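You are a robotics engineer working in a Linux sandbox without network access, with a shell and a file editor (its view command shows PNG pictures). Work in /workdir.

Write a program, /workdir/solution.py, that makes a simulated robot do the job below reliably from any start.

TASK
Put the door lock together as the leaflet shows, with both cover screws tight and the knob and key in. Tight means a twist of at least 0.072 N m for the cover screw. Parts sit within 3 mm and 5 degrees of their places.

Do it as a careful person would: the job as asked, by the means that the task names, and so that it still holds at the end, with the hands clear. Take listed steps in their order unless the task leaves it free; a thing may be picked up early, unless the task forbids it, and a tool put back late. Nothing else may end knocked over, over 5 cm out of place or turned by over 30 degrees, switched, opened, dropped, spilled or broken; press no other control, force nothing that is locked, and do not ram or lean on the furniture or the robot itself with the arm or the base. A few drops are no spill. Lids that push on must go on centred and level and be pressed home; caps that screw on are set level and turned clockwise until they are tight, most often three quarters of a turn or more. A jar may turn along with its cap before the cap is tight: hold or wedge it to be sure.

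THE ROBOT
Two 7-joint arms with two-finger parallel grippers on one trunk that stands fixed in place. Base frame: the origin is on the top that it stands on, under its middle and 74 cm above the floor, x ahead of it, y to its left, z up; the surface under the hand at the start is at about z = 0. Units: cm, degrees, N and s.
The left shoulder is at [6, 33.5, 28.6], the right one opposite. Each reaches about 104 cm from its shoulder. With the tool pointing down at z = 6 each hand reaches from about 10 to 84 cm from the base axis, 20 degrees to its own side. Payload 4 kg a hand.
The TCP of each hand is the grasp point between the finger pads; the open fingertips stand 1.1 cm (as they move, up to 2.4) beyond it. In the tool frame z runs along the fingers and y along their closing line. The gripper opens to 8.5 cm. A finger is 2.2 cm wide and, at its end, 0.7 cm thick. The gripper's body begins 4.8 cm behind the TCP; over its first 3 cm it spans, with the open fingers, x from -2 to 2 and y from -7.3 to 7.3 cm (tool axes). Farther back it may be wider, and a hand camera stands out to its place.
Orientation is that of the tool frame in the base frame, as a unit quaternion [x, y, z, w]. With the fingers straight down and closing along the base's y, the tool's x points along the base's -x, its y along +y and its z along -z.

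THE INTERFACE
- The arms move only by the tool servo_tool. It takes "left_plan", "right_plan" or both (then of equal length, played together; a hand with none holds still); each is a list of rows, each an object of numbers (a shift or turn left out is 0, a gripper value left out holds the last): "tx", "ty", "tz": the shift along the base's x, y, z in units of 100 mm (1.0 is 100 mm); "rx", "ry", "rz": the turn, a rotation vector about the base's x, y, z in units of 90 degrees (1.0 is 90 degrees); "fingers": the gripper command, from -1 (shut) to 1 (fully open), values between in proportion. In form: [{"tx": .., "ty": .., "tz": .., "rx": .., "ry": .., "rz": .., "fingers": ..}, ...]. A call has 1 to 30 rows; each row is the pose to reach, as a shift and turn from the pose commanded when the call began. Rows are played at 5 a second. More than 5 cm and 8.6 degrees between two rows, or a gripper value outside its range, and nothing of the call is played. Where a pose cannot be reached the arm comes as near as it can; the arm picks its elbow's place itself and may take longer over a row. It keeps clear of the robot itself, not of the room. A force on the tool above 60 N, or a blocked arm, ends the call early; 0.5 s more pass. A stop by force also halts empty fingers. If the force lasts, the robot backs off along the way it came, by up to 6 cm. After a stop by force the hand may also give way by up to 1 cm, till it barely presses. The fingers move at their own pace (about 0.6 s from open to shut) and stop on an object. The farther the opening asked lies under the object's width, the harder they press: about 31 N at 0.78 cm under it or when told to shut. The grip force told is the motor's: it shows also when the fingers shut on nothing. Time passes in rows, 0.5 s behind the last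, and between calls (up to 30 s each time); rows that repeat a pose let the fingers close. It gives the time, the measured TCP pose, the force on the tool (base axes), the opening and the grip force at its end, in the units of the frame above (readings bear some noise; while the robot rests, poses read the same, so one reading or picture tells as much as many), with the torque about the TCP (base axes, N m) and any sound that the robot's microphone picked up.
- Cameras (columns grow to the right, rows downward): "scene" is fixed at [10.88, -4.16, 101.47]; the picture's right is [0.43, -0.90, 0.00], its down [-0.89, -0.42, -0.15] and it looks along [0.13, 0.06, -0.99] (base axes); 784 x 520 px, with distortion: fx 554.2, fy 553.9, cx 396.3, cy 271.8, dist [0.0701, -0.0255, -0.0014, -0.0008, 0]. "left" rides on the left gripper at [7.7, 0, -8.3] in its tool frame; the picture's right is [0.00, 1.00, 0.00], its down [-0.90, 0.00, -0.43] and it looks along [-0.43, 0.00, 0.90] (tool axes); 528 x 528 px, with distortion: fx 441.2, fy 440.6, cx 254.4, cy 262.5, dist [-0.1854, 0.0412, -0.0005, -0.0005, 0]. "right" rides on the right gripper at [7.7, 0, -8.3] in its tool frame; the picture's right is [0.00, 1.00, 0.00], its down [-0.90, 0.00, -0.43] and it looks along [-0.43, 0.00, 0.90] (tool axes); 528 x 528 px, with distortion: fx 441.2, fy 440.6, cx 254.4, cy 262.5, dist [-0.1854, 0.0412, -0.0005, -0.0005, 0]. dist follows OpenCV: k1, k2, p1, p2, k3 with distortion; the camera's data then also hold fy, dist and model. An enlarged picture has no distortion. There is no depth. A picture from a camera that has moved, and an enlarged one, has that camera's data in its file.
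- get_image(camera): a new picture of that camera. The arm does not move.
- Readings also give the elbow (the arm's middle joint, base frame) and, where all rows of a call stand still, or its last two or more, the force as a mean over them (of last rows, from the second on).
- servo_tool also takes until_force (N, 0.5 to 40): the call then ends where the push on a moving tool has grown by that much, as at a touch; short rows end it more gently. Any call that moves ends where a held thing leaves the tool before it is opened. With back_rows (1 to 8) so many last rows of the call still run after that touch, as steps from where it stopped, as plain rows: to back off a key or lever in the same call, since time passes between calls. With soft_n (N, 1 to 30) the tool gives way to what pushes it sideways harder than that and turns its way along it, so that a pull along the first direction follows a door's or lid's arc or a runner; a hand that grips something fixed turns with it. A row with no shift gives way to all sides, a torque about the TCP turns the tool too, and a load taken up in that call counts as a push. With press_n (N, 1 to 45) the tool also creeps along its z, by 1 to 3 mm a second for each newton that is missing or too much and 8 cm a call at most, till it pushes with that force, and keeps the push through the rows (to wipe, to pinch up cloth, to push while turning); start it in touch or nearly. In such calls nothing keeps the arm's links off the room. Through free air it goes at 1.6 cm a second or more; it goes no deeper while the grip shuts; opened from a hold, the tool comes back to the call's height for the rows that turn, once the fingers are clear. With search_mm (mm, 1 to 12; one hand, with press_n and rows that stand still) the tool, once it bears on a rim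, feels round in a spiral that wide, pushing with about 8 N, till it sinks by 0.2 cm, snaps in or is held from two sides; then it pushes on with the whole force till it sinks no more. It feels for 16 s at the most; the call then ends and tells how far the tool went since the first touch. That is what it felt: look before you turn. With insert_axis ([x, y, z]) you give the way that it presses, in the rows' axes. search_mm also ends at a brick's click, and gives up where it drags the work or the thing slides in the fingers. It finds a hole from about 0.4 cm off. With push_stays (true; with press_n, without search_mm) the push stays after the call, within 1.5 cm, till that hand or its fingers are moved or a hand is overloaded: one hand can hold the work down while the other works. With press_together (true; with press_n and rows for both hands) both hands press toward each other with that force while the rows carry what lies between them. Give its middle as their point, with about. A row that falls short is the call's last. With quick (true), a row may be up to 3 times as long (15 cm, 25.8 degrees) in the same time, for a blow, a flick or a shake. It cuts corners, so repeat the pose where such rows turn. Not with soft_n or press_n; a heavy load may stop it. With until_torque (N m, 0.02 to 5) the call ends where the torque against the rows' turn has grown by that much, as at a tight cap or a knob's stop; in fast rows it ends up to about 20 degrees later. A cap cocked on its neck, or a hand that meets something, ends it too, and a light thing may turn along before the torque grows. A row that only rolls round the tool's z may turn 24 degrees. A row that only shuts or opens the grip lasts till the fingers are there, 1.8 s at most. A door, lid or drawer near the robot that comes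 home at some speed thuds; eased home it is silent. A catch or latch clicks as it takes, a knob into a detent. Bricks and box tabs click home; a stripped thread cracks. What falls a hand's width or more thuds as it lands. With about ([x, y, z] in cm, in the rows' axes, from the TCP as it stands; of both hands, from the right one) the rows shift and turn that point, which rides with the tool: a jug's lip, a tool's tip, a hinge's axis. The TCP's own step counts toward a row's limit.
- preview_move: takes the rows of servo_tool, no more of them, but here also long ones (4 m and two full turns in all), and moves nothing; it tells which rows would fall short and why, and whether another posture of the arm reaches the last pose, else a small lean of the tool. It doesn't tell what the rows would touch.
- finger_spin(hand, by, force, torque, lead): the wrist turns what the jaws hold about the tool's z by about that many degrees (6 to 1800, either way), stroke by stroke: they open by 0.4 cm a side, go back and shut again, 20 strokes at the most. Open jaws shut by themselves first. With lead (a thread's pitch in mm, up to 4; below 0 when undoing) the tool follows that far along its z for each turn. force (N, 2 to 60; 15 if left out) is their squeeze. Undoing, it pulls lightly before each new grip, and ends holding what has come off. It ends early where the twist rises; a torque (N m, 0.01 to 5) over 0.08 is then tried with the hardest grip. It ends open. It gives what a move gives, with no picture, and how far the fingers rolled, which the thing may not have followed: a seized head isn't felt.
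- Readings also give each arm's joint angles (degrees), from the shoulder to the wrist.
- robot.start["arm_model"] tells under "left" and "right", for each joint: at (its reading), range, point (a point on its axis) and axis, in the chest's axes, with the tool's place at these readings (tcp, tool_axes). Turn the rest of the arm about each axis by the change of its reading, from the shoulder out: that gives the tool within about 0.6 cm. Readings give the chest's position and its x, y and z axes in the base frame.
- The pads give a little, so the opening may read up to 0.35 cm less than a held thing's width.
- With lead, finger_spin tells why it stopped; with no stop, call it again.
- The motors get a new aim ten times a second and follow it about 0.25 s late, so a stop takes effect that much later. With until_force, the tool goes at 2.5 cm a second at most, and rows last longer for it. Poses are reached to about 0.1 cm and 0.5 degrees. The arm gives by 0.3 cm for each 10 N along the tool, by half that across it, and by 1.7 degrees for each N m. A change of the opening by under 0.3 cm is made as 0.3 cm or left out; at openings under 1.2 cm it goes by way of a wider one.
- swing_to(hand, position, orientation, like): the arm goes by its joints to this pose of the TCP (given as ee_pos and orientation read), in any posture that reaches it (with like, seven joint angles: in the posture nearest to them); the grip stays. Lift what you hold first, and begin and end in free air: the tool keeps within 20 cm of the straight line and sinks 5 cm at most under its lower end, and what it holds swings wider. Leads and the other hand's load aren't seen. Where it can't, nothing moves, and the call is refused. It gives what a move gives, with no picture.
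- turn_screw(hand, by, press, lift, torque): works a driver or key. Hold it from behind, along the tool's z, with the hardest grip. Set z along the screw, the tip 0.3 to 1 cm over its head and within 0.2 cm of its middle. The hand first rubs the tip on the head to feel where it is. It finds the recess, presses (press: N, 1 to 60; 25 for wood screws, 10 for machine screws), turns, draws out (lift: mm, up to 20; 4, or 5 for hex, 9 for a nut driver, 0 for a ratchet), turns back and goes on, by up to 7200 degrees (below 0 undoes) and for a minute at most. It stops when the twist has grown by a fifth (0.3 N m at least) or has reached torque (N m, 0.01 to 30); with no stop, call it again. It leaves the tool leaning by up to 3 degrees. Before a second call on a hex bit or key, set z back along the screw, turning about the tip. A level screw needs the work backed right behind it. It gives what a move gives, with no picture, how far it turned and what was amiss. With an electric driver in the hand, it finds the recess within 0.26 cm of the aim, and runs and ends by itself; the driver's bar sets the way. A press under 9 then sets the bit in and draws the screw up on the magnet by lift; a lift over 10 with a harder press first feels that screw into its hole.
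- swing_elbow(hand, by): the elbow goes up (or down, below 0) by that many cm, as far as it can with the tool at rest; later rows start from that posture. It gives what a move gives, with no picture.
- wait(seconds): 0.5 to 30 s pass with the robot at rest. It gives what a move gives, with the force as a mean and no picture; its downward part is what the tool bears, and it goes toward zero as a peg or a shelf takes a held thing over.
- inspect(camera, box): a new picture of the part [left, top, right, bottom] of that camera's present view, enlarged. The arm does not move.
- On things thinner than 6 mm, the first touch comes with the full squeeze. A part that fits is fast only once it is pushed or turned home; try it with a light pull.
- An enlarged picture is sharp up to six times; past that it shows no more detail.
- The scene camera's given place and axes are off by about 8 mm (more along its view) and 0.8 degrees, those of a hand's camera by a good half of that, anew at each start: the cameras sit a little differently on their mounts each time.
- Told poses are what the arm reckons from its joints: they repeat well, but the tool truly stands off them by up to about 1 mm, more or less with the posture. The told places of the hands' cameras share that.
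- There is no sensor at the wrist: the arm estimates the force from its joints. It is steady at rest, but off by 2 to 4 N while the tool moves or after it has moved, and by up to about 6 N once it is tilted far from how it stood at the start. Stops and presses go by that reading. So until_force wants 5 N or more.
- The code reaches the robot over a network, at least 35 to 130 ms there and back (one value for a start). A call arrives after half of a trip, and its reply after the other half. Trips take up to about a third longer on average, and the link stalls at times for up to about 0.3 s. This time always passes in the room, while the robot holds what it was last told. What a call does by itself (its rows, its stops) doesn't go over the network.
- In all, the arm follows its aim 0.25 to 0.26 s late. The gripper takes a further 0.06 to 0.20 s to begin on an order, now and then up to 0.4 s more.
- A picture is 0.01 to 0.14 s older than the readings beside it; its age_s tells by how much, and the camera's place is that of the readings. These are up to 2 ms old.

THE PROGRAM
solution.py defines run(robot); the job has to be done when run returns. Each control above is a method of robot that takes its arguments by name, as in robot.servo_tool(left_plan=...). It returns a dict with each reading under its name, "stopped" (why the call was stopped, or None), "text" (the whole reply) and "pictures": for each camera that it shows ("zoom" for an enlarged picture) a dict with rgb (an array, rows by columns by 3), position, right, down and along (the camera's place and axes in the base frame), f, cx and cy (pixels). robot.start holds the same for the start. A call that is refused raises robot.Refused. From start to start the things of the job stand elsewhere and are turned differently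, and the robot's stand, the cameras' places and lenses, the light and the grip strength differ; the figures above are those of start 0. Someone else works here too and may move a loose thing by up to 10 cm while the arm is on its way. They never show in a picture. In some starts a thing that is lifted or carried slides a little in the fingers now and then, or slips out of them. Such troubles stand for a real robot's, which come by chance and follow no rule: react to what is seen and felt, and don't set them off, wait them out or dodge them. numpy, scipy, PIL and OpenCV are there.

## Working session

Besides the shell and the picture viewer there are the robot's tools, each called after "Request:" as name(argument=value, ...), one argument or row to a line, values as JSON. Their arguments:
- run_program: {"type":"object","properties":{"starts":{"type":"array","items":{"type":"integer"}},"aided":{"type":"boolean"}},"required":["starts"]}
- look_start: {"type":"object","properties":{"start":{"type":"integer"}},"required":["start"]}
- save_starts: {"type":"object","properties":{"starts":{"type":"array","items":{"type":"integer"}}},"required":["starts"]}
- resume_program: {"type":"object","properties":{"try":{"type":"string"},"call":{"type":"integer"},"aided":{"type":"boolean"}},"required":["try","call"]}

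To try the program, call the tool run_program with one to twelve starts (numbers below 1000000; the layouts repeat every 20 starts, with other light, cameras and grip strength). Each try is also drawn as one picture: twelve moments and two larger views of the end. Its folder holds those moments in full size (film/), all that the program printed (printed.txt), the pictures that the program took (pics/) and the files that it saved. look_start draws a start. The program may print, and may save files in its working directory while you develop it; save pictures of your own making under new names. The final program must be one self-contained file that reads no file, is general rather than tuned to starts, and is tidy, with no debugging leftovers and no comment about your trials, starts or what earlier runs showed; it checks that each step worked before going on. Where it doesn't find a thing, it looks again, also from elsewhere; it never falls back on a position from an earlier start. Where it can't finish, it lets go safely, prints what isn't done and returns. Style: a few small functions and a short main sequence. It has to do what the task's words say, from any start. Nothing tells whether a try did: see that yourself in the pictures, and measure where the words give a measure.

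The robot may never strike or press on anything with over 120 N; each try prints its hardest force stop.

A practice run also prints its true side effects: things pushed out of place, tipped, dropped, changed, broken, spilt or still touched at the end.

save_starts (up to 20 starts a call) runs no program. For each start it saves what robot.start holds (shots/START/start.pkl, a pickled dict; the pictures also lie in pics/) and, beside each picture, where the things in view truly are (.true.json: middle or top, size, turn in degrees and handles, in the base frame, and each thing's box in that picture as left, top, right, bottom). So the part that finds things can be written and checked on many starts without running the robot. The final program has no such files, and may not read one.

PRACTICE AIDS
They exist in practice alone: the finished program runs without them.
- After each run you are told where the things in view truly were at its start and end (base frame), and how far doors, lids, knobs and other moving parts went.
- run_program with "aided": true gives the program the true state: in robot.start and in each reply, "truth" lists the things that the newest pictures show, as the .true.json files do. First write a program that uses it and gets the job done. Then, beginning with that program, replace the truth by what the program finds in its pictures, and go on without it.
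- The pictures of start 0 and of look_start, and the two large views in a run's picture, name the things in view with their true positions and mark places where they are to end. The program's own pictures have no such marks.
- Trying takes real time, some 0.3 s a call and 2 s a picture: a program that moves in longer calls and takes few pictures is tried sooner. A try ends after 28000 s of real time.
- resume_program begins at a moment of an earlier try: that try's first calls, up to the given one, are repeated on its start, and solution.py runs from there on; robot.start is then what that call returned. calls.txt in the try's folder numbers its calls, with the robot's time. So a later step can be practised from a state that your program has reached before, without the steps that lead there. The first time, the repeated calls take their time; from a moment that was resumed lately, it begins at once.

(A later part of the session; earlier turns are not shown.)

```bash
cd /workdir; cat dev/g_finding.py
```

```text
# ---------------------------------------------------------------- finding things

LOOKOUTS = [(33, 8), (33, 33), (33, -8), (44, -20), (33, -33), (44, 20), (24, 20), (24, -20), (44, 44), (44, -44)]
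SEARCH_RANGE = 24
CALIBRATION_VIEWS = [(-100, 30, 24), (-80, -15, 22), (0, 5, 26), (80, -15, 22), (100, 30, 21)]
LEVEL = (0.3, 0.3, 0.3, 1, 1, 2)
LOOSE = (0.3, 0.3, 0.5, 5, 5, 4)
AT_REST = (0.3, 0.3, 0.08, 0.1, 0.1, 4)
LYING = (0.3, 0.3, 0.005, 0.1, 0.1, 4)
DRIFT = (0.2, 0.2, 0.1, 0.05, 0.05, 0.4)
ON_PIN = (0.04, 0.04, 0.15, 0.1, 0.1, 1.5)
STANDING = (0.08, 0.08, 0.4, 2, 2, 0.1)
GLIMPSED, SEEN, CLEARLY_SEEN = 0.53, 0.62, 0.72


def go_above(bench, x, y):
    """Takes the nearer hand's camera high above this place and returns the hand."""
    hand = bench.hands[int(y < 0)]
    bench.work_with(hand)
    bench.travel(hand, hand.aiming_at(np.array([x, y, 0]), HIGH + 11, 90 * hand.sign, 25.5))
    return hand


def find_case(bench):
    shape = bench.case.shape
    for x, y in LOOKOUTS:
        view = bench.look(go_above(bench, x, y))
        for _, guess in search(shape, view, pose((x, y, BOARD_TOP)), 22, range(0, 360, 3), 0.25, 2):
            found, share = locate(shape, view, [raised(guess, z) for z in (-0.8, 0, 0.8)], 1, [-1.5, 0, 1.5], LEVEL)
            if share > 0.6:
                return bench.lay_out(pose(found[:3, 3], heading(found[:, 0])))
    raise Unfinished("the lock case was not found")


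def calibrate(bench, hand):
    """Finds how the camera sits on the hand, and where the case lies, from several views of the case."""
    bench.work_with(hand)
    case, corners, sights = bench.case, level(rectangle(-5, 5, -7, 7), 1.5), []
    for turn, pitch, distance in CALIBRATION_VIEWS:
        yaw = heading(case.middle - hand.shoulder) + 180 + hand.sign * turn
        hand.play(bench.route(hand, hand.aiming_at(case.middle, distance, yaw, pitch)))
        view = View(hand.picture(), hand.mount)
        found, share = locate(case.shape, view, [raised(case.pose, z) for z in np.linspace(-1.6, 1.6, 9)], 2.5,
                              [-1, 0, 1], LEVEL)
        if share > 0.6:
            sights.append((view.told, carry(inv(view.camera) @ found, corners)))
    if len(sights) < 4:
        raise Unfinished("the case was not seen well enough")

    def misfit(values):
        lying = carry(case.pose @ pose(values[6:9], values[9]), corners)
        return np.ravel([carry(told @ motion(values[:6]), seen) - lying for told, seen in sights])

    values = least_squares(misfit, np.zeros(10)).x
    hand.mount = motion(values[:6])
    bench.board.pose = hand.board_pose = case.pose @ pose(values[6:9], values[9])


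def register(bench, hand):
    """Measures anew where the lock lies for this hand in its present posture."""
    if norm((hand.pose - bench.case.pose)[:2, 3]) > 13:
        return
    landmark, view = bench.landmark, bench.look(hand)
    found, share = best_fit([refine(landmark.shape, view, landmark.pose, DRIFT, 0.12),
                             locate(landmark.shape, view, [landmark.pose], 0.5, [0], DRIFT)])
    if share > 0.55:
        bench.case.pose = found @ inv(landmark.pose) @ bench.case.pose


def fit_lying_screw(shape, view, guess):
    """The pose of a screw that lies about there, and how well its outline, colour and thread bear it out."""
    (_, near), = search(shape, view, guess, 0.4, range(-6, 7, 3), 0.03)
    found, share = refine(shape, view, near, LYING, 0.08)
    (colour, _), = search(shape, view, found, 0.08, [0], 0.08, 1, colour_scores)
    return found, (share + colour) / 2 + 0.45 * share * thread_score(view, found) - 0.07


def recognise(bench, part, view, guess, slack, span):
    """Poses of the part within slack and a span of turns from the guess: each with how well the picture bears it
    out, and with a handicap if it is not a pose at rest."""
    def at_rest(frame):
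        resting, ray = bench.rested(part, frame), view.camera[:3, 3] - carry(frame, part.shape.middle)
        along_ray = shift(*carry(resting - frame, part.shape.middle)[2] * ray[:2] / ray[2])
        return *refine(part.shape, view, along_ray @ resting, AT_REST), 0

    if part.tiny and not on_its_side(guess):
        return [(*refine(part.shape, view, raised(guess, z), STANDING, 0.15), 0) for z in (0, 0.2, 0.4, 0.6)]
    turns = part.turns(guess, 0.08, span)
    if part.tiny:
        return [(*fit_lying_screw(part.shape, view, near), 0) for scoring in (colour_scores, edge_scores)
                for _, near in search(part.shape, view, guess, slack, turns, 0.08, 2, scoring)]
    (_, near), = search(part.shape, view, guess, slack, turns, 0.08)
    leaning = refine(part.shape, view, near, LOOSE)
    if not part.flat:
        rolls = [inv(part.nearest_rest(near)) @ rest for rest in part.rests if on_its_side(rest) and on_its_side(near)]
        return [*(at_rest(near @ roll) for roll in rolls or [np.eye(4)]), (*leaning, 0.25)]
    resting = at_rest(near)
    if max(resting[1], leaning[1]) < CLEARLY_SEEN:
        leaning = rock(part.shape, view, leaning, LOOSE)
    return [resting, at_rest(leaning[0]), (*leaning, 0.1), (*refine(part.shape, view, guess, LOOSE), 0.12)]


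def examine(bench, hand, part, guess, slack, enough=SEEN, height_doubt=0.19):
    """Takes a close look for the part within slack of the guess: its pose, or None, and how clearly it was seen."""
    view = bench.look(hand, carry(guess, part.shape.skin), slack)
    fits = recognise(bench, part, view, guess, slack, 16)
    share, others = max(share - handicap for _, share, handicap in fits), []
    if share < CLEARLY_SEEN or part.name == "follower":
        others += recognise(bench, part, view, guess, slack + 0.5, 360)
    if share > 0.4 and is_wrong_side_up(part, view, best_fit(fits)[0]):
        for roll in (90, 180, 270):
            rolled = guess @ pose(part.shape.middle, pitch=roll) @ shift(*-part.shape.middle)
            others += recognise(bench, part, view, rolled, slack + 0.5, 30)
    fits += [(found, share, handicap + 0.05) for found, share, handicap in others]
    for found, share, _ in sorted(fits, key=lambda fit: fit[2] - fit[1]):
        found = on_its_pin(bench, part, view, found)
        if (share > enough and has_room(bench, part, found) and not is_a_twin(bench, part, found, height_doubt)
                and not is_edge_on(part, view, found) and not is_wrong_side_up(part, view, found)):
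            return found, share
    return None, 0.0


def on_its_pin(bench, part, view, frame):
    """The levers lie alike, one on another. Of one that is seen on their pin, the pose at the height that fits best."""
    seat = bench.case.pose @ part.seat
    if not part.name.startswith("lever") or norm(carry(frame - seat, part.shape.skin)).max() > 0.6:
        return frame
    starts = [raised(seat, height) for height in (-0.3, 0, 0.3)]
    return best_fit(refine(part.shape, view, start, ON_PIN, 0.12, start) for start in starts)[0]


def is_a_twin(bench, part, frame, height_doubt):
    """Whether what was seen at this pose is a known part that looks the same: it is not clearly above that part."""
    offs = [thing.middle - carry(frame, part.shape.middle) for thing in bench.known() if thing is not part]
    return any(norm(off[:2]) < 0.5 and off[2] > -height_doubt for off in offs)


def is_wrong_side_up(part, view, frame):
    """The bolt looks much the same from both sides but for its pin. Whether that speaks against this pose."""
    pin, over = pin_shape(), tilt_of(frame) > 130
    upright = frame @ part.rests[1] if over and part.name == "dead bolt" else frame
    if part.name != "dead bolt" or len(view.edges(pin, upright)[0]) < 20:
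        return False
    _, share = refine(pin, view, upright, (0.1, 0.1, 0.02, 1, 1, 0.1), 0.15)
    return share > 0.3 if over else share < 0.15


def is_edge_on(part, view, frame):
    """Whether a flat part that leans like this would show too little of its face to be told from any straight edge."""
    eye = carry(inv(frame), view.camera[:3, 3]) - part.shape.middle
    return part.flat and abs(eye[2]) < 0.45 * norm(eye) and tipped(part.nearest_rest(frame), frame) > 6


def has_room(bench, part, frame):
    """Whether the part could lie there: in its seat or holder, or else without being inside something."""
    if any(norm((place - frame)[:3, 3]) < 1 for place in bench.places_of(part)):
        return True
    doubtful = [part, bench.leaflet, bench.board, *(other for other in bench.parts.values() if other.tiny)]
    return (bench.clearance(part.shape, frame, doubtful) > (-0.2 if part.tiny else -0.4)
            and bench.settle(part, frame, [bench.board]) < 0.7)


def matches(bench, part, view, rest, reach):
    """The scores and poses of the best matches for a part that lies like this, within reach below the camera."""
    cell, found = min(0.2, 0.1 + 0.02 * part.shape.radius), []
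    tall = np.ptp(carry(rest, part.shape.skin)[:, 2]) > 1.2 * part.shape.radius
    tiles = 3 if tall and reach > 12 else 1
    for tile in itertools.product((2 * np.arange(tiles) + 1 - tiles) * reach / tiles, repeat=2):
        offset = view.camera[:2, 3] + tile - carry(rest, part.shape.middle)[:2]
        found += search(part.shape, view, shift(*offset, bench.board.pose[2, 3]) @ rest, reach / tiles,
                        part.turns(rest, cell), cell, reach // 2 // tiles ** 2 + 1,
                        colour_scores if part.tiny else edge_scores)
    return [(score, frame) for score, frame in found if score > (0.55 if part.tiny else 0.15)]


def ways_to_lie(part, astray):
    """The poses to try for a part, each with how far from the camera. A part that has gone astray may lie on any
    side, on top of other things or, if it is flat, against them."""
    sides = part.rests if part.period == 360 else part.rests[:2]
    rests = sides + [raised(rest, 2) for rest in sides] if astray else sides[:1]
    if part.name == "dead bolt":
        rests += [pose((0, 0, -1), roll=12), pose((0, 0, 1.2), roll=-15)]
    leaning = itertools.product((1, 3), range(-75, 76, 25), (-20, 0, 20)) if astray and part.flat else []
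    return ([(rest, SEARCH_RANGE) for rest in rests]
            + [(pose((0, 0, z), 0, pitch, roll) @ shift(*-part.shape.middle), 10) for z, pitch, roll in leaning])


def candidates(bench, part, view, astray):
    """Likely poses of a part, the best first and one for each place."""
    eye, places = view.camera[:3, 3], []
    found = [fit for rest, reach in ways_to_lie(part, astray) for fit in matches(bench, part, view, rest, reach)]
    yield from (home for home in bench.places_of(part)[1:] if norm(home[:2, 3] - eye[:2]) < SEARCH_RANGE)
    for _, frame in sorted(found, key=lambda fit: -fit[0]):
        ray = eye - carry(frame, part.shape.middle)
        height = bench.settle(part, frame, None if astray else [bench.board], ray / ray[2])
        frame = shift(*height * ray / ray[2]) @ frame
        skin = carry(frame, part.shape.skin)
        if (abs(height) < 1.3 and not is_edge_on(part, view, frame) and (astray or has_room(bench, part, frame))
                and all(norm(skin - other).max() > 0.3 for other in places)
                and len(in_sight(skin, eye, view.screens, part.shape)) > 0.4 * len(skin)):
            places.append(skin)
            yield frame


def sightings(bench, hand, part, picture, astray):
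    """Examines the likely places of a part in the hand's picture: poses and how clearly it was seen, the best first."""
    seen, view = [], View(picture, hand.mount, bench.screens(hand))
    view.ignore_known_edges()
    for guess in itertools.islice(candidates(bench, part, view, astray), 8 if astray or part.tiny else 4):
        found, share = examine(bench, hand, part, guess, 0.8, height_doubt=1.0)
        if found is not None:
            seen.append((found, share))
            if share > (0.85 if astray and part.flat else CLEARLY_SEEN):
                break
    return sorted(seen, key=lambda sighting: -sighting[1])


def survey(bench):
    """Looks over the table from one place after another till all parts are found, or no place is left."""
    for x, y in LOOKOUTS:
        if all(part.frame is not None for part in bench.parts.values()):
            return
        hand, unseen = go_above(bench, x, y), []
        picture = hand.picture()
        for part in sorted(bench.parts.values(), key=lambda part: part.tiny):
            if part.tiny and part.frame is not None and not has_room(bench, part, part.pose):
                part.frame = None
            if part.frame is None and not (part.tiny and any(other.tiny for other in unseen)):
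                part.pose = next((found for found, _ in sightings(bench, hand, part, picture, astray=False)), None)
                unseen += [part] * (part.frame is None)


def look_closely(bench, hand, part, guess):
    """Looks for a part at this pose from near by, from up to three sides: its pose, or None."""
    middle = carry(guess, part.shape.middle)
    views = [hand.aiming_at(middle, distance, heading(middle - hand.shoulder) + 180 + hand.sign * turn, 10)
             for distance in (21, 28, 36) for turn in (-90, 90, 0)]
    free = [tool for tool in views
            if max(hand.strains([tool])) < 1 and bench.clearance(gripper_shape(FULL_OPENING), tool) > 1.5]
    for tool in free[:3]:
        bench.travel(hand, tool, FULL_OPENING)
        register(bench, hand)
        found, _ = examine(bench, hand, part, guess, 1.0)
        if found is not None:
            return found
    return None


def look_for(bench, part, lookouts):
    """Finds a part that has gone astray, from one place after another. What is in doubt gets a close look, or two."""
    refuted = []
    for x, y in lookouts:
        hand = go_above(bench, x, y)
        for found, share in sightings(bench, hand, part, hand.picture(), astray=True)[:3]:
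            middle = carry(found, part.shape.middle)
            if sum(norm(middle - other) < 1 for other in refuted) < 2:
                sure = share > CLEARLY_SEEN and not part.flat and part.name != "knob"
                part.pose = found if sure else look_closely(bench, hand, part, found)
                if part.frame is not None:
                    return
                refuted.append(middle)
    raise Unfinished(f"the {part.name} was not found")
```

```bash
cd /workdir; cat dev/h_handling.py
```

```text
# ---------------------------------------------------------------- choosing a grip

SPARE_SPOTS = [(-6, 14), (2, 14), (-6, 23), (1, 23), (11, 23)]
LEANS_AFTER_RIGHTING = np.array([33, 27, 40])
EASY_ENOUGH = 3.2
ROOM_TO_GRIP, ROOM_TO_LET_GO = 1.6, 0.45
# From roomy to tight: the cost, how much wider than the part the fingers open, and the clearance that they need.
SQUEEZES = [(0, ROOM_TO_GRIP, 0.3), (0.3, 0.9, 0.2), (0.6, 0.9, 0.05), (1, 0.6, -0.05), (3, 0.45, -0.12)]


@dataclasses.dataclass
class Move:
    """A way to take a part and bring it to a goal (case frame)."""
    cost: float
    hand: Hand
    hold: Hold
    yaw: float
    lean: float
    goal: np.ndarray = None
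    opening: float = FULL_OPENING

    def tool(self, frame):
        return self.hold.tool(frame, self.yaw, self.lean)


def room_at(bench, part, hold, tool, opening):
    """How freely the gripper comes down to this pose."""
    gripper = gripper_shape(round(opening, 1))
    return min(bench.clearance(gripper, raised(tool, height), [part]) for height in (0.35 * hold.low, 1, 2.5, 5))


def effort(hand, tool):
    """A cost that grows steeply as the arm's joints near their limits at this pose."""
    strain = max(*hand.strains([tool, raised(tool, 8)]), 0.7)
    stretched = max(hand.strains([raised(tool, 22)])) > 1.3
    return strain + 10 * max(0, strain - 0.92) + 0.5 * stretched if strain < 1.04 else np.inf


def setbacks(part, hand, hold, tool):
    """A cost for a grip that is like the ones that have failed at this place."""
    offs = [(other is hand, way is hold, as_six(inv(missed) @ tool)) for other, way, missed in part.missed]
    return sum(0.4 * same_hold + 1.5 * (same_hand and norm(off[3:]) < 25)
               for same_hand, same_hold, off in offs if norm(off[:3]) < 3)


def moves(bench, part, start, goals, holds):
    """The moves from start to one of the goals (cost, pose) that the arms can reach, with the tool's two poses."""
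    for hold, hand in itertools.product([hold for hold in holds if goals and hold.suits(start)], bench.hands):
        turn = tipped(start, goals[0][1])
        leans = turn - LEANS_AFTER_RIGHTING if turn > 50 else hold.leans
        for yaw, lean in itertools.product(hold.headings(start), leans):
            taking = hold.tool(start, yaw, lean)
            least, roll = effort(hand, taking), hand.posture(taking)[6]
            fixed = (abs(lean - leans[0]) / 80 + norm(start[:3, 3] - hand.shoulder) / 300
                     + 0.3 * (hold.rough + hold.low) + setbacks(part, hand, hold, taking))
            for onward, goal in goals if least < np.inf else []:
                setting = bench.case.pose @ goal @ inv(start) @ taking
                cost = (max(least, effort(hand, setting)) + norm((setting @ hand.eye - bench.case.pose)[:2, 3]) / 50
                        + abs(roll - hand.posture(setting)[6]) / 1500)
                if cost < np.inf:
                    yield Move(fixed + cost + onward, hand, hold, yaw, lean, goal), taking, setting


def sees_it(bench, move, part, start):
    """Whether the hand's camera has a free view of a small part while the fingers come down to it."""
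    eye = (raised(move.tool(start), 2) @ move.hand.eye)[:3, 3]
    point = carry(raised(start, -0.1), [part.shape.middle])
    return not part.tiny or len(in_sight(point, eye, bench.screens(), part.shape)) > 0


def plan(bench, part, start, goals, holds):
    """The easiest move of the part from start to one of the goals for which the gripper has room, or None."""
    options = sorted(moves(bench, part, start, goals, holds), key=lambda option: option[0].cost)
    for penalty, extra, margin in SQUEEZES:
        cramped = set()
        for move, taking, setting in options:
            width = move.hold.width
            if (id(taking) in cramped or room_at(bench, part, move.hold, taking, width + extra) < margin
                    or room_at(bench, part, move.hold, taking, width - 0.3) < -0.1
                    or not sees_it(bench, move, part, start)):
                cramped.add(id(taking))
            elif room_at(bench, part, move.hold, setting, width + ROOM_TO_LET_GO) > np.clip(margin, -0.05, 0.05):
                return dataclasses.replace(move, cost=move.cost + penalty, opening=width + extra)
    return None


def free_places(bench, part, rest):
    """Places on the board (case frame) with room for the part to lie in this rest."""
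    for (x, y), yaw in itertools.product(SPARE_SPOTS, range(0, 360, 45)):
        place = pose((x, y, 0), yaw) @ shift(*-carry(rest, part.shape.middle)[:2]) @ rest
        frame = bench.case.pose @ place
        if (bench.clearance(part.shape, frame, [part, bench.board]) > 1.5
                and bench.clearance(part.shape, raised(frame, 0.4), [part]) > 0.3):
            yield place


def stages(bench, part, rest, goals, roughest=0):
    """The best free places (cost, pose) from which the part, laid there in this rest, can go on to the goals."""
    places = [(move.cost, place) for place in (free_places(bench, part, rest) if goals else [])
              if (move := plan(bench, part, bench.case.pose @ place, goals, part.holds_up_to(roughest)))]
    return sorted(places, key=lambda stage: stage[0])[:24]


def anywhere(bench, part):
    """All free places (cost, pose) to let go of the part at, leaning as it does now."""
    return [(2, place) for place in free_places(bench, part, raised(part.pose, 0.3 - part.skin[:, 2].min()))]


def detours(bench, part, goals):
    """Lists of places to lay the part down on, each a move farther from the goals, and at last any free places.
    A flat part that is turned over is righted by way of its last rest."""
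    present = part.nearest_rest(part.pose)
    places = stages(bench, part, present, goals) or stages(bench, part, part.rests[0], goals)
    yield places
    for rest in [part.rests[-1], present] if part.flat and on_its_side(present) else [present]:
        places = stages(bench, part, rest, places[::1 if part.flat else 3], 1)
        yield places
    yield anywhere(bench, part)


def next_move(bench, part):
    """The part's next move: to its seat, or else to a place that allows a better grip. None if there is none."""
    goals = [(0, goal) for goal in part.goals()]
    direct = plan(bench, part, part.pose, goals, part.holds_up_to(0))
    if direct and direct.cost < EASY_ENOUGH:
        return direct
    detour = next(filter(None, (plan(bench, part, part.pose, places, part.holds_up_to(roughest))
                                for places in detours(bench, part, goals)
                                for roughest in (2 + len(part.missed), np.inf))), None)
    return min(filter(None, (direct, detour)), key=lambda move: move.cost, default=None)


def next_drag(bench, part):
    """A move that drags a lever to where there is most room to grip it, with the fingertips pressed on it: on its
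    lower side if they can be."""
    goals = []
    for far, turn in itertools.product((1.2, 1.8, 2.8, 4), range(0, 360, 45)):
        step = carry(pose(yaw=heading(part.pose[:, 1]) + turn), (far, 0, 0))
        *_, end = way = [shift(*share * step) @ part.pose for share in np.linspace(0, 1, 13)]
        if all(bench.clearance(part.shape, raised(frame, 0.15), [part]) > -0.1 for frame in way):
            room = max(min(room_at(bench, part, hold, hold.tool(end, yaw, 0), hold.width + extra) + allowance
                           for extra, allowance in ((0.6, 0), (-0.3, 0.15))) - 0.25 * (hold.depth < 0.1)
                       for hold in part.holds if hold.suits(end) for yaw in hold.headings(end))
            goals.append((far / 10 - 5 * min(room, 0.4), inv(bench.case.pose) @ end))
    slope = part.pose[2, 0]
    presses = [Hold((x * np.sign(-slope), y, 0.3), 0, -1.1 * abs(slope), leans=[0], axis=1, rough=4 * rank)
               for rank, x in enumerate((1.1, 0.3, -0.3)) for y in (-0.3, 1.2, 3)]
    return plan(bench, part, part.pose, goals, presses)
```

```bash
cd /workdir; cat dev/i_moves.py dev/j_steps.py dev/z_main.py
```

```text
# ---------------------------------------------------------------- picking and placing

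HELD = (0.15, 0.06, 0.04, 1, 2, 1.5)
SLIPPED = (0.3, 0.1, 0.3, 6, 8, 3)
FACE_ON = (0.1, 0.1, 0.02, 0.3, 0.3, 3)


def reach_down(hand, grip, beyond, short):
    """Lowers the open fingers to the grip, or up to beyond it, and tells whether they are at most short of it."""
    for _ in range(2):
        hand.creep([raised(grip, -beyond)])
        if hand.pose[2, 3] < grip[2, 3] + short:
            return True
    return False


def approach(bench, part, move):
    """Brings the open fingers by sight just above the part: how far above its grip, or None if that fails."""
    hand, grip = move.hand, move.tool(part.pose)
    clear = part.skin[:, 2].max() - carry(grip, gripper_shape(round(move.opening, 1)).skin)[:, 2].min() + 0.8
    if not bench.travel(hand, raised(grip, clear + 5), move.opening):
        return None
    for slack in (2.0, 0.5):
        before = part.pose
        part.pose, _ = examine(bench, hand, part, before, slack, GLIMPSED)
        if part.frame is None or part.has_left(before):
            return None
        hand.move(raised(move.tool(part.pose), clear), step=1.5)
    return clear


def pick(bench, part, move):
    """Takes hold of the part and tells whether that worked. How high a small part lies in the fingers is told
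    by where their tips meet the ground."""
    hand, hold, expected = move.hand, move.hold, part.pose
    if clear := approach(bench, part, move):
        grip = move.tool(part.pose)
        if reach_down(hand, grip, 0.3 * hold.low, 0.3 if part.tiny else 0.2):
            felt = raised(part.pose, max((hand.pose - grip)[2, 3] + 0.04, -0.1) if part.tiny else 0)
            hand.set_opening(0)
            if hold.fits(hand.opening):
                hand.load, hand.hold, part.holder, part.pose = part, hold, hand, felt
                part.frame = shift(y=-carry(part.frame, hold.pinch)[1]) @ part.frame
                return True
        let_go(bench, hand, move.opening, clear)
    if part.frame is None or not part.has_left(expected):
        part.missed.append((hand, hold, move.tool(expected)))
    return False


def drag(bench, part, move):
    """Presses the fingertips on the part and draws it along to the move's goal."""
    hand, step = move.hand, (bench.case.pose @ move.goal - part.pose)[:2, 3]
    bench.work_with(hand)
    if clear := approach(bench, part, dataclasses.replace(move, opening=move.hold.width)):
        hand.creep([raised(move.tool(part.pose), -0.6)])
        hand.play([hand.pose] * 4 + hand.way(hand.pose, shift(*1.3 * step) @ hand.pose, 0.2), press_n=5)
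        hand.move(raised(hand.pose, clear + 1), step=1.0)
        part.missed.append((hand, move.hold, move.tool(part.pose)))


def let_go(bench, hand, opening, rise):
    if hand.load:
        hand.load.hand_to(bench.board)
        hand.load = None
    hand.set_opening(opening)
    hand.move(raised(hand.pose, rise), step=1.0)


def fit_in_fingers(hand, view):
    """The pose of the held part, which may have slid or tipped in the fingers, and the share of edges met."""
    part = hand.load
    if part.tiny:
        return locate_face_on(part.shape, view, part.pose, 0.5, range(-9, 10, 3), FACE_ON)
    pivot = hand.pose @ shift(*carry(part.frame, hand.hold.pinch))
    freedom = np.array([1, 1, 1, 1, 1, 1 if part.period == 360 else 0.05])
    found, share = best_fit(refine(part.shape, view, part.pose, HELD * freedom, reach, pivot) for reach in (0.12, 0.3))
    gaze = view.camera[:3, 2]
    nudges = [shift(*depth * gaze) for depth in (-0.4, 0, 0.4)]
    slides = [pivot @ motion(slide) @ inv(pivot) for slide in itertools.product(
        (-0.3, 0, 0.3), [0], (0, 0.4), (-12, 0, 12) if part.period == 360 else [0], (-10, 0, 10), [0])]
    for changes, good_enough, gain in ((nudges, 0.85, 0.08), (slides, 0.7, 0.15)):
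        if share < good_enough:
            moved = best_fit(refine(part.shape, view, change @ found, SLIPPED * freedom, 0.3, pivot)
                             for change in changes)
            found, share = moved if moved[1] > share + gain else (found, share)
    return found, share


def measure(bench, hand):
    """Measures the lock and the held part from the same place."""
    part = hand.load
    if not part.hides_lock:
        register(bench, hand)
    view = View(hand.picture(part.skin, 0.8), hand.mount, bench.screens(None if part.tiny else hand))
    found, share = fit_in_fingers(hand, view)
    if share > 0.4:
        part.pose = found


def tool_for(bench, hand, goal, *offset):
    """The tool's pose that has its load at this offset from a goal."""
    return bench.case.pose @ shift(*offset) @ goal @ inv(hand.load.frame)


def best_goal(bench, hand, goals):
    """The goal to which the hand brings its load most easily."""
    def cost(goal):
        tool = tool_for(bench, hand, goal)
        room = room_at(bench, hand.load, hand.hold, tool, hand.opening + ROOM_TO_LET_GO)
        return effort(hand, tool) + norm(as_six(inv(hand.pose) @ tool)[3:]) / 600 - 3 * min(room, 0.3)

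    return min(goals, key=cost)


def line_up(bench, hand, goal, x, y, height):
    """Brings the load by sight to this offset from the goal."""
    for _ in range(3):
        bench.bring(hand, tool_for(bench, hand, goal, x, y, height + 1.5))
        measure(bench, hand)
        if hand.is_at(tool_for(bench, hand, goal, x, y, height + 1.5)):
            break
    hand.move(tool_for(bench, hand, goal, x, y, height), step=0.5)
    measure(bench, hand)
    hand.move(tool_for(bench, hand, goal, x, y, height), step=0.5)


def is_at(bench, part, goal):
    """Whether the part is at this pose (case frame)."""
    goal = bench.case.pose @ goal
    off = part.middle - carry(goal, part.shape.middle)
    return norm(off[:2]) < part.play[0] and abs(off[2]) < part.play[1] and part.turn_between(goal, part.pose) < 3.5


def height_over(bench, hand, goal):
    return (hand.pose - tool_for(bench, hand, goal))[2, 3]


def tap_around(bench, hand, goal, radius):
    """Taps the load down at spots around the goal, farther out along the camera's line of sight, till it goes in.
    The last tap is where it went deepest."""
    best, lowest = np.zeros(2), height_over(bench, hand, goal)
    gaze = (inv(bench.case.pose) @ hand.pose @ hand.eye)[:2, 2]
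    ring = circle(0, 0, radius, 7)[[0, 3, 6, 2, 5, 1, 4]] @ (np.eye(2) + np.outer(gaze, gaze))
    for tap in [(0, 0), *ring, (0, 0)]:
        height, spot = height_over(bench, hand, goal), best + tap
        if height < 0.14:
            break
        hand.creep([tool_for(bench, hand, goal, *spot, height + 0.3)], force=10)
        hand.creep([tool_for(bench, hand, goal, *spot, -0.15)])
        if height_over(bench, hand, goal) < lowest - 0.15:
            best, lowest = spot, height_over(bench, hand, goal)


def lower(bench, hand, goal, radius):
    """Lowers the load to the goal, and searches within radius for the way in where it meets something."""
    hand.creep([tool_for(bench, hand, goal, *offset) for offset in [*hand.load.way_in, (0, 0, -0.1)]])
    if not hand.load.hides_lock:
        return tap_around(bench, hand, goal, radius)
    for _ in range(3):
        if height_over(bench, hand, goal) > 0.03:
            hand.feel_in()


def entry_height(bench, part, goal, x=0.0, y=0.0, lowest=0.0):
    """How high over a goal, at this offset, the part is clear of everything."""
    return next((height for height in np.arange(lowest + 0.3, 9, 0.1)
                 if bench.clearance(part.shape, bench.case.pose @ shift(x, y, height) @ goal, [part]) > 0.2), 9)


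def set_down(bench, hand, goal):
    """Lays the held part down where no fit is needed."""
    part = hand.load
    entry = entry_height(bench, part, goal)
    bench.bring(hand, tool_for(bench, hand, goal, 0, 0, entry + 1.2))
    hand.creep([tool_for(bench, hand, goal, 0, 0, -0.3 if hand.hold.rough else -0.05)])
    let_go(bench, hand, hand.opening + ROOM_TO_GRIP, entry + 5.5)
    part.pose = bench.rested(part, part.pose)


def place(bench, hand, goals):
    """Brings the held part to one of the goals and lets go."""
    part = hand.load
    goal, (x, y, lowest) = best_goal(bench, hand, goals), [*part.way_in, (0, 0, 0)][0]
    entry = entry_height(bench, part, goal, x, y, lowest)
    for radius in (0.12, 0.2, 0.09, 0.16):
        line_up(bench, hand, goal, x, y, entry)
        room = bench.clearance(gripper_shape(round(hand.opening, 1)), tool_for(bench, hand, goal), [part])
        if room < (-0.1 if part.tiny else -0.2):
            raise Unfinished(f"the {part.name} sits badly in the fingers")
        lower(bench, hand, goal, radius)
        measure(bench, hand)
        short = 0.15 if part.hides_lock or part.tiny else 0.25
        if is_at(bench, part, goal) and height_over(bench, hand, goal) < short:
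            let_go(bench, hand, hand.hold.width + ROOM_TO_LET_GO, entry + 4)
            part.pose = bench.rested(part, part.pose)
            return
        hand.move(raised(hand.pose, entry - height_over(bench, hand, goal)), step=0.5)
    raise Unfinished(f"the {part.name} does not go in")


# ---------------------------------------------------------------- the steps of the job

SCREW_LENGTH, DRIVEN_TIP = 2.2, 3.12


def places_around(bench, spot, turn=0):
    """Where to look from for a part last seen at this spot, with another order for each turn."""
    near = spot[:2] + np.roll([(0, 0), *circle(0, 0, 6, 3)], -turn, axis=0)
    return [*near[:3], bench.case.middle[:2], *np.roll(LOOKOUTS, -turn, axis=0)]


def in_holder(bench, part):
    """The part's pose in its holder, in the case's frame."""
    return inv(bench.case.pose) @ bench.board.pose @ part.home


def put_away(bench, part):
    seat, part.seat = part.seat, in_holder(bench, part)
    fit(bench, part)
    part.seat = seat
    part.hand_to(bench.board)


def clear_around(bench, part):
    """Puts the knob in its holder if it stands close to the part, and tells whether it did."""
    knob = bench.parts["knob"]
    if (part is knob or knob.frame is None or norm(knob.middle - part.middle) > 12
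            or any(norm((place - knob.pose)[:3, 3]) < 1 for place in bench.places_of(knob))):
        return False
    put_away(bench, knob)
    return True


def take(bench, part):
    """Finds the part and picks it up; returns the move that it is picked up for."""
    lookouts = LOOKOUTS
    for attempt in range(10):
        if part.frame is None:
            look_for(bench, part, lookouts)
        lookouts = places_around(bench, part.middle, attempt)
        move = next_move(bench, part)
        if (not move or attempt > 2) and clear_around(bench, part):
            continue
        if not move:
            if part.name.startswith("lever") and (move := next_drag(bench, part)):
                drag(bench, part, move)
            part.frame = None
            continue
        bench.work_with(move.hand)
        if part.hides_lock:
            bench.travel(move.hand, raised(bench.case.pose @ move.goal @ inv(part.pose) @ move.tool(part.pose), 2))
            register(bench, move.hand)
        if pick(bench, part, move):
            return move
    raise Unfinished(f"the {part.name} could not be picked up")


def find_fallen(bench, hand):
    """Finds the part that has left the hand: in its seat, if it fell there, or else wherever it lies."""
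    part, seat = hand.load, bench.case.pose @ hand.load.seat
    spot, over_seat = part.middle, norm((part.pose - seat)[:2, 3]) < 2
    let_go(bench, hand, hand.hold.width + ROOM_TO_GRIP, 2)
    part.frame = None
    if over_seat:
        part.pose = look_closely(bench, hand, part, seat)
    if part.frame is None:
        look_for(bench, part, places_around(bench, spot))


def find_square(bench, hand):
    """Measures, over the bare board, how the square spindle of the held knob is turned."""
    knob, spindle = hand.load, spindle_shape()
    for x, y in ((0, 14), (-4, 20), (4, 12)):
        goal = best_goal(bench, hand, [pose((x, y, 4), yaw) for yaw in range(0, 360, 30)])
        bench.bring(hand, tool_for(bench, hand, goal))
        measure(bench, hand)
        view = View(hand.picture(carry(knob.pose, spindle.skin), 0.6), hand.mount)
        found, share = best_fit(locate(spindle, view, [knob.pose], 0.6, range(turn, turn + 15, 3), LYING)
                                for turn in range(0, 90, 15))
        if share > 0.55:
            knob.pose = knob.pose @ pose(yaw=heading((inv(knob.pose) @ found)[:, 0]))
            return


def check_seat(bench, hand, part):
    """Looks where the part lies that has just been let go; if it is not clearly in its seat, looks again."""
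    expected = inv(bench.case.pose) @ part.pose
    register(bench, hand)
    part.pose, share = examine(bench, hand, part, bench.case.pose @ expected, 0.5)
    if share < SEEN or not is_at(bench, part, part.seat):
        part.frame = None
        part.pose = look_closely(bench, hand, part, bench.case.pose @ expected)


def deliver(bench, move):
    """Brings the held part to its seat. If it does not go in, it is laid back, to be taken in another way."""
    hand, part = move.hand, move.hand.load
    origin, grip = inv(bench.case.pose) @ part.pose, hand.pose
    try:
        if part.name == "knob":
            find_square(bench, hand)
        place(bench, hand, part.goals())
        check_seat(bench, hand, part)
    except Unfinished:
        part.missed.append((hand, move.hold, grip))
        set_down(bench, hand, origin)


def fit(bench, part):
    """Brings a part to its seat, by way of a new grip if need be, and sees that it lies there."""
    for _ in range(10):
        move = take(bench, part)
        try:
            if norm((move.goal - part.seat)[:2, 3]) > 1:
                set_down(bench, move.hand, move.goal)
            else:
                deliver(bench, move)
        except Dropped:
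            find_fallen(bench, move.hand)
        if part.frame is not None and is_at(bench, part, part.seat):
            part.holder, part.frame = bench.case, part.seat
            return
    raise Unfinished(f"the {part.name} could not be fitted")


def tighten(bench, hand, screw):
    """Runs a screw down with the driver in the hand. Tells whether the clutch let go with the head on the cover."""
    head = best_goal(bench, hand, [screw.seat @ pose((0, 0, SCREW_LENGTH), yaw) for yaw in range(0, 360, 20)])
    for _ in range(4):
        line_up(bench, hand, head, 0, 0, 0.6)
        tight = hand.run_driver()
        measure(bench, hand)
        down = (inv(bench.case.pose) @ hand.load.pose)[2, 3] < DRIVEN_TIP
        hand.move(raised(hand.pose, 2.5), step=1.0)
        if tight and down:
            return True
    return False


def drive_screws(bench):
    """Takes the driver, tightens both screws and puts it back. If it slips, it is stood in its block to start anew."""
    driver, loose = bench.parts["driver"], [bench.parts["screw 1"], bench.parts["screw 2"]]
    for attempt in range(4):
        hand = take(bench, driver).hand
        if attempt == 0:
            stood = inv(bench.board.pose) @ driver.pose
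            driver.home = stood @ pose(yaw=-wrap(heading(stood[:, 0]), 90))
        try:
            while loose and tighten(bench, hand, loose[0]):
                del loose[0]
            place(bench, hand, [in_holder(bench, driver)])
            break
        except Dropped:
            find_fallen(bench, hand)
            if not is_at(bench, driver, in_holder(bench, driver)):
                put_away(bench, driver)
    if loose:
        raise Unfinished(f"{loose[0].name} is not tight")


def look_around(bench):
    find_case(bench)
    for hand in bench.hands:
        calibrate(bench, hand)
    bench.parts["knob"].frame = None
    survey(bench)


def put_cover_on(bench):
    fit(bench, bench.parts["cover"])
    bench.landmark = bench.parts["cover"]


def job(bench):
    """The steps in the leaflet's order: what is to be done, and the function that does it."""
    def fitting(*names):
        return [(name, functools.partial(fit, bench, bench.parts[name])) for name in names]

    return [("finding the parts", functools.partial(look_around, bench)),
            *fitting("dead bolt", "lever 1", "lever 2", "lever 3", "follower", "latch"),
            ("cover", functools.partial(put_cover_on, bench)), *fitting("screw 1", "screw 2"),
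            ("tightening", functools.partial(drive_screws, bench)), *fitting("knob", "key")]


def withdraw(bench):
    """Lays down what a hand still holds, and takes both hands away from the work."""
    for hand in bench.hands:
        with contextlib.suppress(Dropped):
            if hand.load:
                hand.creep([raised(hand.pose, bench.board.pose[2, 3] - hand.load.skin[:, 2].min() - BOARD_TOP)])
        if hand.load:
            let_go(bench, hand, hand.opening + ROOM_TO_GRIP, 5)
    for hand in bench.hands:
        bench.park(hand)


def run(robot):
    bench = Bench(robot)
    steps = job(bench)
    try:
        while steps:
            steps[0][1]()
            del steps[0]
        print("The lock is put together.")
    except (Unfinished, Dropped, robot.Refused) as trouble:
        print(f"Stopped: {trouble}. Not done: {', '.join(name for name, _ in steps)}.")
    withdraw(bench)
```

```bash
cd /workdir; cat dev/exp11.py dev/exp15.py; cat dev/t69.py; wc -l dev/debug.py; python3 sm.py runs/052_*
```

```text
def run(robot):
    b, done = begin(robot)
    steps = [(n.replace(' ', ''), f) for n, f in job(b)]
    if done: steps = steps[[n for n, _ in steps].index(done) + 1:]
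    try:
        for n, f in steps:
            f(); save(b, n)
        print('all done')
    except (Unfinished, Dropped) as e:
        print('unfinished', n, repr(e)); log('unfinished', n, repr(e)); return
    for h in b.hands: b.park(h)
"""dev only: go on with a part of unknown place; env file part.txt = name, x, y (case frame) of where to look first"""
def run(robot):
    b, done = begin(robot)
    name, x, y = open('/workdir/part.txt').read().strip().split(',')
    for t in b.things:
        if t.name[:5] == 'lever' and t.frame is not None and t.frame[1, 3] < 1: t.frame = t.seat
    part = b.parts[name]; part.frame = None
    Counter.n = int(open('/workdir/call.txt').read())
    try:
        look_for(b, part, places_around(b, carry(b.case.pose, (float(x), float(y), 0))))
        fit(b, part); save(b, name.replace(' ', '')); print('done')
    except (Unfinished, Dropped) as e:
        print('unfinished', repr(e)); log('unfinished', 'x', repr(e))
import sys,os,glob,json; A=sys.argv[1:]; sys.argv=['x']
exec(open('/workdir/dev/t24.py').read().rsplit("if __name__",1)[0])
exec(open('/workdir/vf.py').read().split("if __name__")[0].replace("exec(open('/workdir/dev/devlib.py').read())",""))
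R='runs/052_start62'; b=restore(R+'/state_lever3.pkl'); st=load(R+'/state_lever3.pkl'); p=b.parts['follower']; p.frame=None
b.parts['knob'].frame=b.parts['knob'].home
MINE={t.name:t.shape for t in b.things}; SHP={id(s):n for n,s in SH.items()}
def close(n):
    v,d=loadfit(f'{R}/fits/{n}_ex0.pkl'); b.look=lambda *a:v
    v.screens=[(MINE.get(SHP.get(id(s)),s),q,m) for s,q,m in v.screens]; return v,d
def lookouts(first):
    for f in sorted(glob.glob(R+'/pics/*.json'),key=lambda f:int(f.split('/')[-1].split('_')[0])):
        side=f.split('_')[-1][:-5]; n=int(f.split('/')[-1].split('_')[0]); j=json.load(open(f))
        if side not in ('left','right') or n<first or j['position'][2]<35: continue
        j['rgb']=cv2.imread(f[:-4]+'png')[...,::-1].copy(); mount,b.board.pose=st['mounts'][side=='right']
        v=View(j,mount,b.screens()); yield n,v
if __name__=='__main__':
    v,d=close(412); G=max(d['fits'],key=lambda f:f[3])[2]; M=carry(G,p.shape.middle); print(M)
    for flip in (0,180):
        N=pose(M,flip)@shift(*-M)@G
        for rest in p.rests[1:]:
            F=N@inv(p.nearest_rest(N))@rest; F=b.rested(p,F)
            f,s=locate(p.shape,v,[F],0.4,range(-9,10,3),AT_REST); print(flip,round(s,2),end='; ')
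    print()
    for n,v in lookouts(360):
        if not v.shows(v.pixels(M)): continue
        v.ignore_known_edges()
        C=[(s,F) for rest,reach in ways_to_lie(p,True) for s,F in matches(b,p,v,rest,reach)]; C.sort(key=lambda c:-c[0])
        r=[(i,round(float(s),2)) for i,(s,F) in enumerate(C) if norm(carry(F,p.shape.middle)-M)<2.5][:1]
        K=[i for i,F in enumerate(itertools.islice(candidates(b,p,v,True),40)) if norm(carry(F,p.shape.middle)-M)<1.5][:1]
        print(n,v.pixels(M).round(),round(v.scale(M),1),len(C),'top %.2f 8th %.2f'%(C[0][0],C[7][0]),r,K)
102 dev/debug.py
052_start61 869 fin:N9 dea lev1 lev2 lev3 fol lat:p2f1s1D1 cov:s1 scr1:s1 scr2:p2s1 tig kno key:p4s120D1
052_start62 521 fin:N1 dea lev1:p2f1D1N2 lev2 lev3 FAIL fol:p3f2s3D2N123
052_start64 590 fin:N7 FAIL dea:f1N208T5
052_start65 503 fin:N13 dea lev1 lev2 lev3 fol lat cov:p2D1 scr1 scr2:p3f1s2 tig kno key
052_start76 479 fin:N17 dea lev1 lev2 lev3 fol:f1s1N1 lat:s1 cov:s1 scr1 scr2:p2s1 tig kno key:p2D1
052_start77 446 fin:N14 dea lev1 lev2 lev3 fol lat cov:s1 scr1:p2s1 scr2:p2s1 tig kno:s1 key:s1
052_start78 449 fin:N1 dea lev1 lev2 lev3 fol:s1 lat:f1s5N4 cov scr1:s3 scr2:p2s1 tig kno:s1 key
052_start79 457 fin:N7 dea:s1 lev1 lev2 lev3 fol lat:f1s4 cov:s1 scr1:s5 scr2:p2s1 tig kno key
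```

```bash
cd /workdir; ls runs/052_start61 | head -30; cat dev/debug.py | cut -c1-220
```

```text
calls.txt
film
film.png
fits
log.txt
pics
printed.txt
solution.py
state_cover.pkl
state_deadbolt.pkl
state_findingtheparts.pkl
state_follower.pkl
state_key.pkl
state_knob.pkl
state_latch.pkl
state_lever1.pkl
state_lever2.pkl
state_lever3.pkl
state_screw1.pkl
state_screw2.pkl
state_tightening.pkl

import pickle, time, os, sys, traceback
np.set_printoptions(suppress=True, linewidth=200)
LOG = open('log.txt','a', buffering=1)
PREVIEW_UNCOUNTED = 0
class Counter:
    n = 0; t = 0
    def __init__(s, r): s._r = r; s.start = r.start; s.Refused = r.Refused
    def __getattr__(s, k):
        f = getattr(s._r, k)
        def g(**a):
            Counter.n += 1
            try: r = f(**a)
            except s.Refused as e: log('  REFUSED', k, str(e)[:150]); raise
            if k == 'preview_move':
                if 'short' in r['text']: log('  PREVIEW', r['text'][:170])
                Counter.n -= PREVIEW_UNCOUNTED; return r
            Counter.t = r.get('t', Counter.t); Counter.last = r
            if r.get('stopped'): log('  STOP', k, str(r['stopped'])[:90])
            return r
        return g
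def log(*a): print(f'[{Counter.n}]', *a, file=LOG)
def six(F): return ' '.join(f'{v:.2f}' for v in as_six(F)[:3]) + ' | ' + ' '.join(f'{v:.1f}' for v in as_six(F)[3:])
def dump(name, v, **more):
    pickle.dump(dict(mount=v.mount, pic=v.picture, **more), open(name+'.pkl','wb'))
def _wrap(owner, name, after):
    old = owner[name] if isinstance(owner, dict) else getattr(owner, name)
    def new(*a, **k):
        r = old(*a, **k); after(r, *a, **k); return r
    if isinstance(owner, dict): owner[name] = new
    else: setattr(owner, name, new)
def _moved(h, T, what):
    e = as_six(inv(T)@h.pose); d = int(np.abs(h.read('joint angles')-h.posture(h.pose)).max())
    if norm(e[:3]) > .25 or norm(e[3:]) > 1 or d > 45: log(what, h.side[0], np.round(T[:3,3],1), 'err %.2f %.1f'%(norm(e[:3]),norm(e[3:])), h.read('joint angles').round().astype(int), 'drift', d)
G = globals(); B = [None]; FITS = []
_wrap(Bench, 'travel', lambda r, b, h, T, *a, **k: _moved(h, T, 'travel'))
def _refined(r, shape, view, frame, *a, **k): FITS.append((shape, [view], frame, r))
_wrap(G, 'refine', _refined)
def _keep(tag):
    if not os.path.isdir('fits'): os.mkdir('fits')
    names = {id(t.shape): t.name for t in B[0].things}; by = {}
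    for shape, views, start, (F, s) in FITS:
        for v in views:
            d = by.setdefault(id(v), dict(mount=v.mount, pic=v.picture, fits=[], screens=[(names.get(id(a), 'fingers'), p, m) for a, p, m in v.screens], opening=[h.opening for h in B[0].hands], case=B[0].case.pose, w=min
            d['fits'].append((names.get(id(shape)), start, F, s))
    for i, d in enumerate(by.values()):
        pic = dict(d['pic']); pic['png'] = cv2.imencode('.png', pic.pop('rgb'))[1]; d['pic'] = pic
        pickle.dump(d, open(f'fits/{Counter.n:03d}_{tag}{i}.pkl', 'wb'))
    S = [s for *_, (F, s) in FITS]; FITS.clear()
    return ' '.join(f'{s:.2f}' for s in S) if len(S) < 3 else f'{S[0]:.2f} ({len(S)}: {max(S):.2f}) {S[-1]:.2f}'
def _examined(r, b, h, part, guess, *a, **k):
    FITS[:] = [f for f in FITS if f[0] is part.shape]; sh = _keep('ex'); r, q = r
    log('examine', part.name, h.side[0], sh, six(inv(b.case.pose) @ (guess if r is None else r)), 'NO' if r is None else '%.2f' % q)
_wrap(G, 'examine', _examined)
_old_measure = measure
def measure(b, h, *a, **k):
    FITS.clear(); c0, f0 = b.case.pose, h.load.frame; part = h.load
    r = _old_measure(b, h, *a, **k)
    log('measure', _keep('me'), 'hand', six(inv(f0) @ part.frame), ' off', six(inv(b.case.pose @ part.seat) @ part.pose), 'w %.2f' % h.opening)
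    return r
_wrap(G, 'next_move', lambda r, b, part: log('PLAN', part.name, six(inv(b.case.pose) @ part.pose), '->', *((r.goal[:2, 3].round(1), r.hand.side, 'hold', [id(x) for x in part.holds].index(id(r.hold)), np.round([r.yaw, r.l
_wrap(G, 'next_drag', lambda r, b, part: log('DRAG', *((six(r.goal), r.hand.side, r.hold.pinch, r.hold.inset, np.round([r.yaw, r.lean, r.opening, r.cost], 1)) if r else ['NONE'])))
_wrap(G, 'pick', lambda r, b, part, *a: log('pick', r, 'w', [round(h.opening, 2) for h in b.hands]))
_old_open = Hand.set_opening
def _open(h, w):
    _old_open(h, w)
    if w == 0: log('shut', h.opening, h.read('grasp_force'))
Hand.set_opening = _open
_old_creep = Hand.creep
def _creep(h, T, *a, **k):
    s = h.pose; r = _old_creep(h, T, *a, **k); d = B[0].case.pose[:3, :3].T @ (h.pose - T[-1])[:3, 3]
    log('creep %.2f' % (s - T[-1])[2, 3], r, 'left', d.round(2), 'F', h.read('ft_force')); return r
Hand.creep = _creep
_old_feel = Hand.feel_in
def _feel(h):
    s = h.pose; _old_feel(h); log('feel went', (h.pose - s)[:3, 3].round(2), 'F', h.read('ft_force'))
Hand.feel_in = _feel
_wrap(Hand, 'run_driver', lambda r, h: log('driver', r, h.reading['stopped'], h.reading.get('heard')))
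_old_fallen = find_fallen
def find_fallen(b, h):
    log('DROPPED', h.load.name, six(inv(b.case.pose) @ h.load.pose), 'w', h.opening, h.reading.get('heard')); return _old_fallen(b, h)
_old_register = register
def register(b, h):
    FITS.clear(); c0 = b.case.pose; r = _old_register(b, h); log(' reg', _keep('rg'), six(inv(c0) @ b.case.pose)); return r
def save(b, tag):
    st = dict(n=Counter.n, start=START[0], mounts=[(h.mount, h.board_pose) for h in b.hands], landmark=b.landmark.name, loads=[h.load and h.load.name for h in b.hands],
              things={t.name: (t.frame, getattr(t.holder, 'name', getattr(t.holder, 'side', None))) for t in b.things}, reading={k: v for k, v in Counter.last.items() if k != 'pictures'})
    pickle.dump(st, open(f'state_{tag}.pkl', 'wb')); log('=====', tag, 't', Counter.t); FITS.clear()
START = [None]
def begin(robot):
    """A bench, from the saved state named in /workdir/resume.txt when this is a resumed try."""
    r = Counter(robot); name = open('/workdir/resume.txt').read().strip() if robot.start['t'] > 0 else None
    if not name:
        START[0] = robot.start; B[0] = Bench(r); return B[0], None
    st = pickle.load(open(name, 'rb')); r.start = START[0] = st['start']; b = B[0] = Bench(r); Counter.n = st['n']; Counter.last = st['reading']
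    by = {**{t.name: t for t in b.things}, **{h.side: h for h in b.hands}, None: None}
    for h, m, l in zip(b.hands, st['mounts'], st['loads']): (h.mount, h.board_pose), h.load, h.reading = m, by[l], {**st['reading'], **robot.start}
    st['things'].setdefault('leaflet', st['things']['board'])
    for t in b.things: t.frame, t.holder = st['things'][t.name][0], by[st['things'][t.name][1]]
    if b.case.holder is None: b.case.hand_to(b.board)
    b.landmark = by[st['landmark']]
    return b, name.split('state_')[1][:-4]
```

```bash
cd /workdir; f=runs/052_start61/log.txt; n=$(grep -n "saved knob\|state_knob\|== knob" $f | head -1 | cut -d: -f1); echo $n; wc -l $f; grep -n -i "key" $f | cut -c1-170 | sed -n '1,200p' | tail -60
```

```text
236
699 runs/052_start61/log.txt
237:[424] PLAN key 13.56 4.36 0.17 | 0.1 0.0 1.8 -> [0.3 1.8] right hold 0 [179.8   0.    2.    1.1]
238:[429] examine key r 0.96 0.96 13.59 4.38 0.21 | 0.0 0.0 1.1 0.96
239:[431] examine key r 0.94 0.94 13.56 4.38 0.22 | 0.1 0.0 2.1 0.94
387:[563] PLAN key 13.52 4.41 0.18 | 0.1 0.0 2.0 -> [0.3 1.8] left hold 0 [180.1   0.    2.    1.5]
388:[571] examine key l 0.90 0.96 13.52 4.35 0.20 | 0.0 0.0 1.3 0.96
389:[573] examine key l 0.90 0.89 13.50 4.36 0.21 | 0.0 0.0 0.7 0.89
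534:[701] PLAN key 13.47 4.38 0.20 | 0.1 0.0 1.0 -> [0.3 1.8] left hold 0 [-0.7  0.   2.   2. ]
535:[706] examine key l 0.95 0.95 13.50 4.37 0.20 | 0.1 0.0 0.7 0.95
536:[708] examine key l 0.93 0.93 13.53 4.37 0.20 | 0.0 0.0 0.6 0.93
682:[834] DROPPED key 13.57 4.22 2.28 | -0.2 0.3 0.6 w 0.0 None
683:[845] examine key r 0.84 0.83 13.47 4.38 0.22 | 0.1 0.0 1.3 0.83
684:[845] PLAN key 13.47 4.38 0.22 | 0.1 0.0 1.3 -> [0.3 1.8] right hold 0 [-0.   0.   2.   2.4]
685:[849] examine key r 0.94 0.91 13.48 4.42 0.20 | 0.1 0.0 1.0 0.91
686:[851] examine key r 0.87 0.86 13.48 4.43 0.22 | 0.1 0.0 0.6 0.86
698:[869] examine key r 0.79 0.76 0.43 1.81 0.07 | 0.0 -0.0 -1.4 0.76
699:[869] ===== key t 1148.4
```

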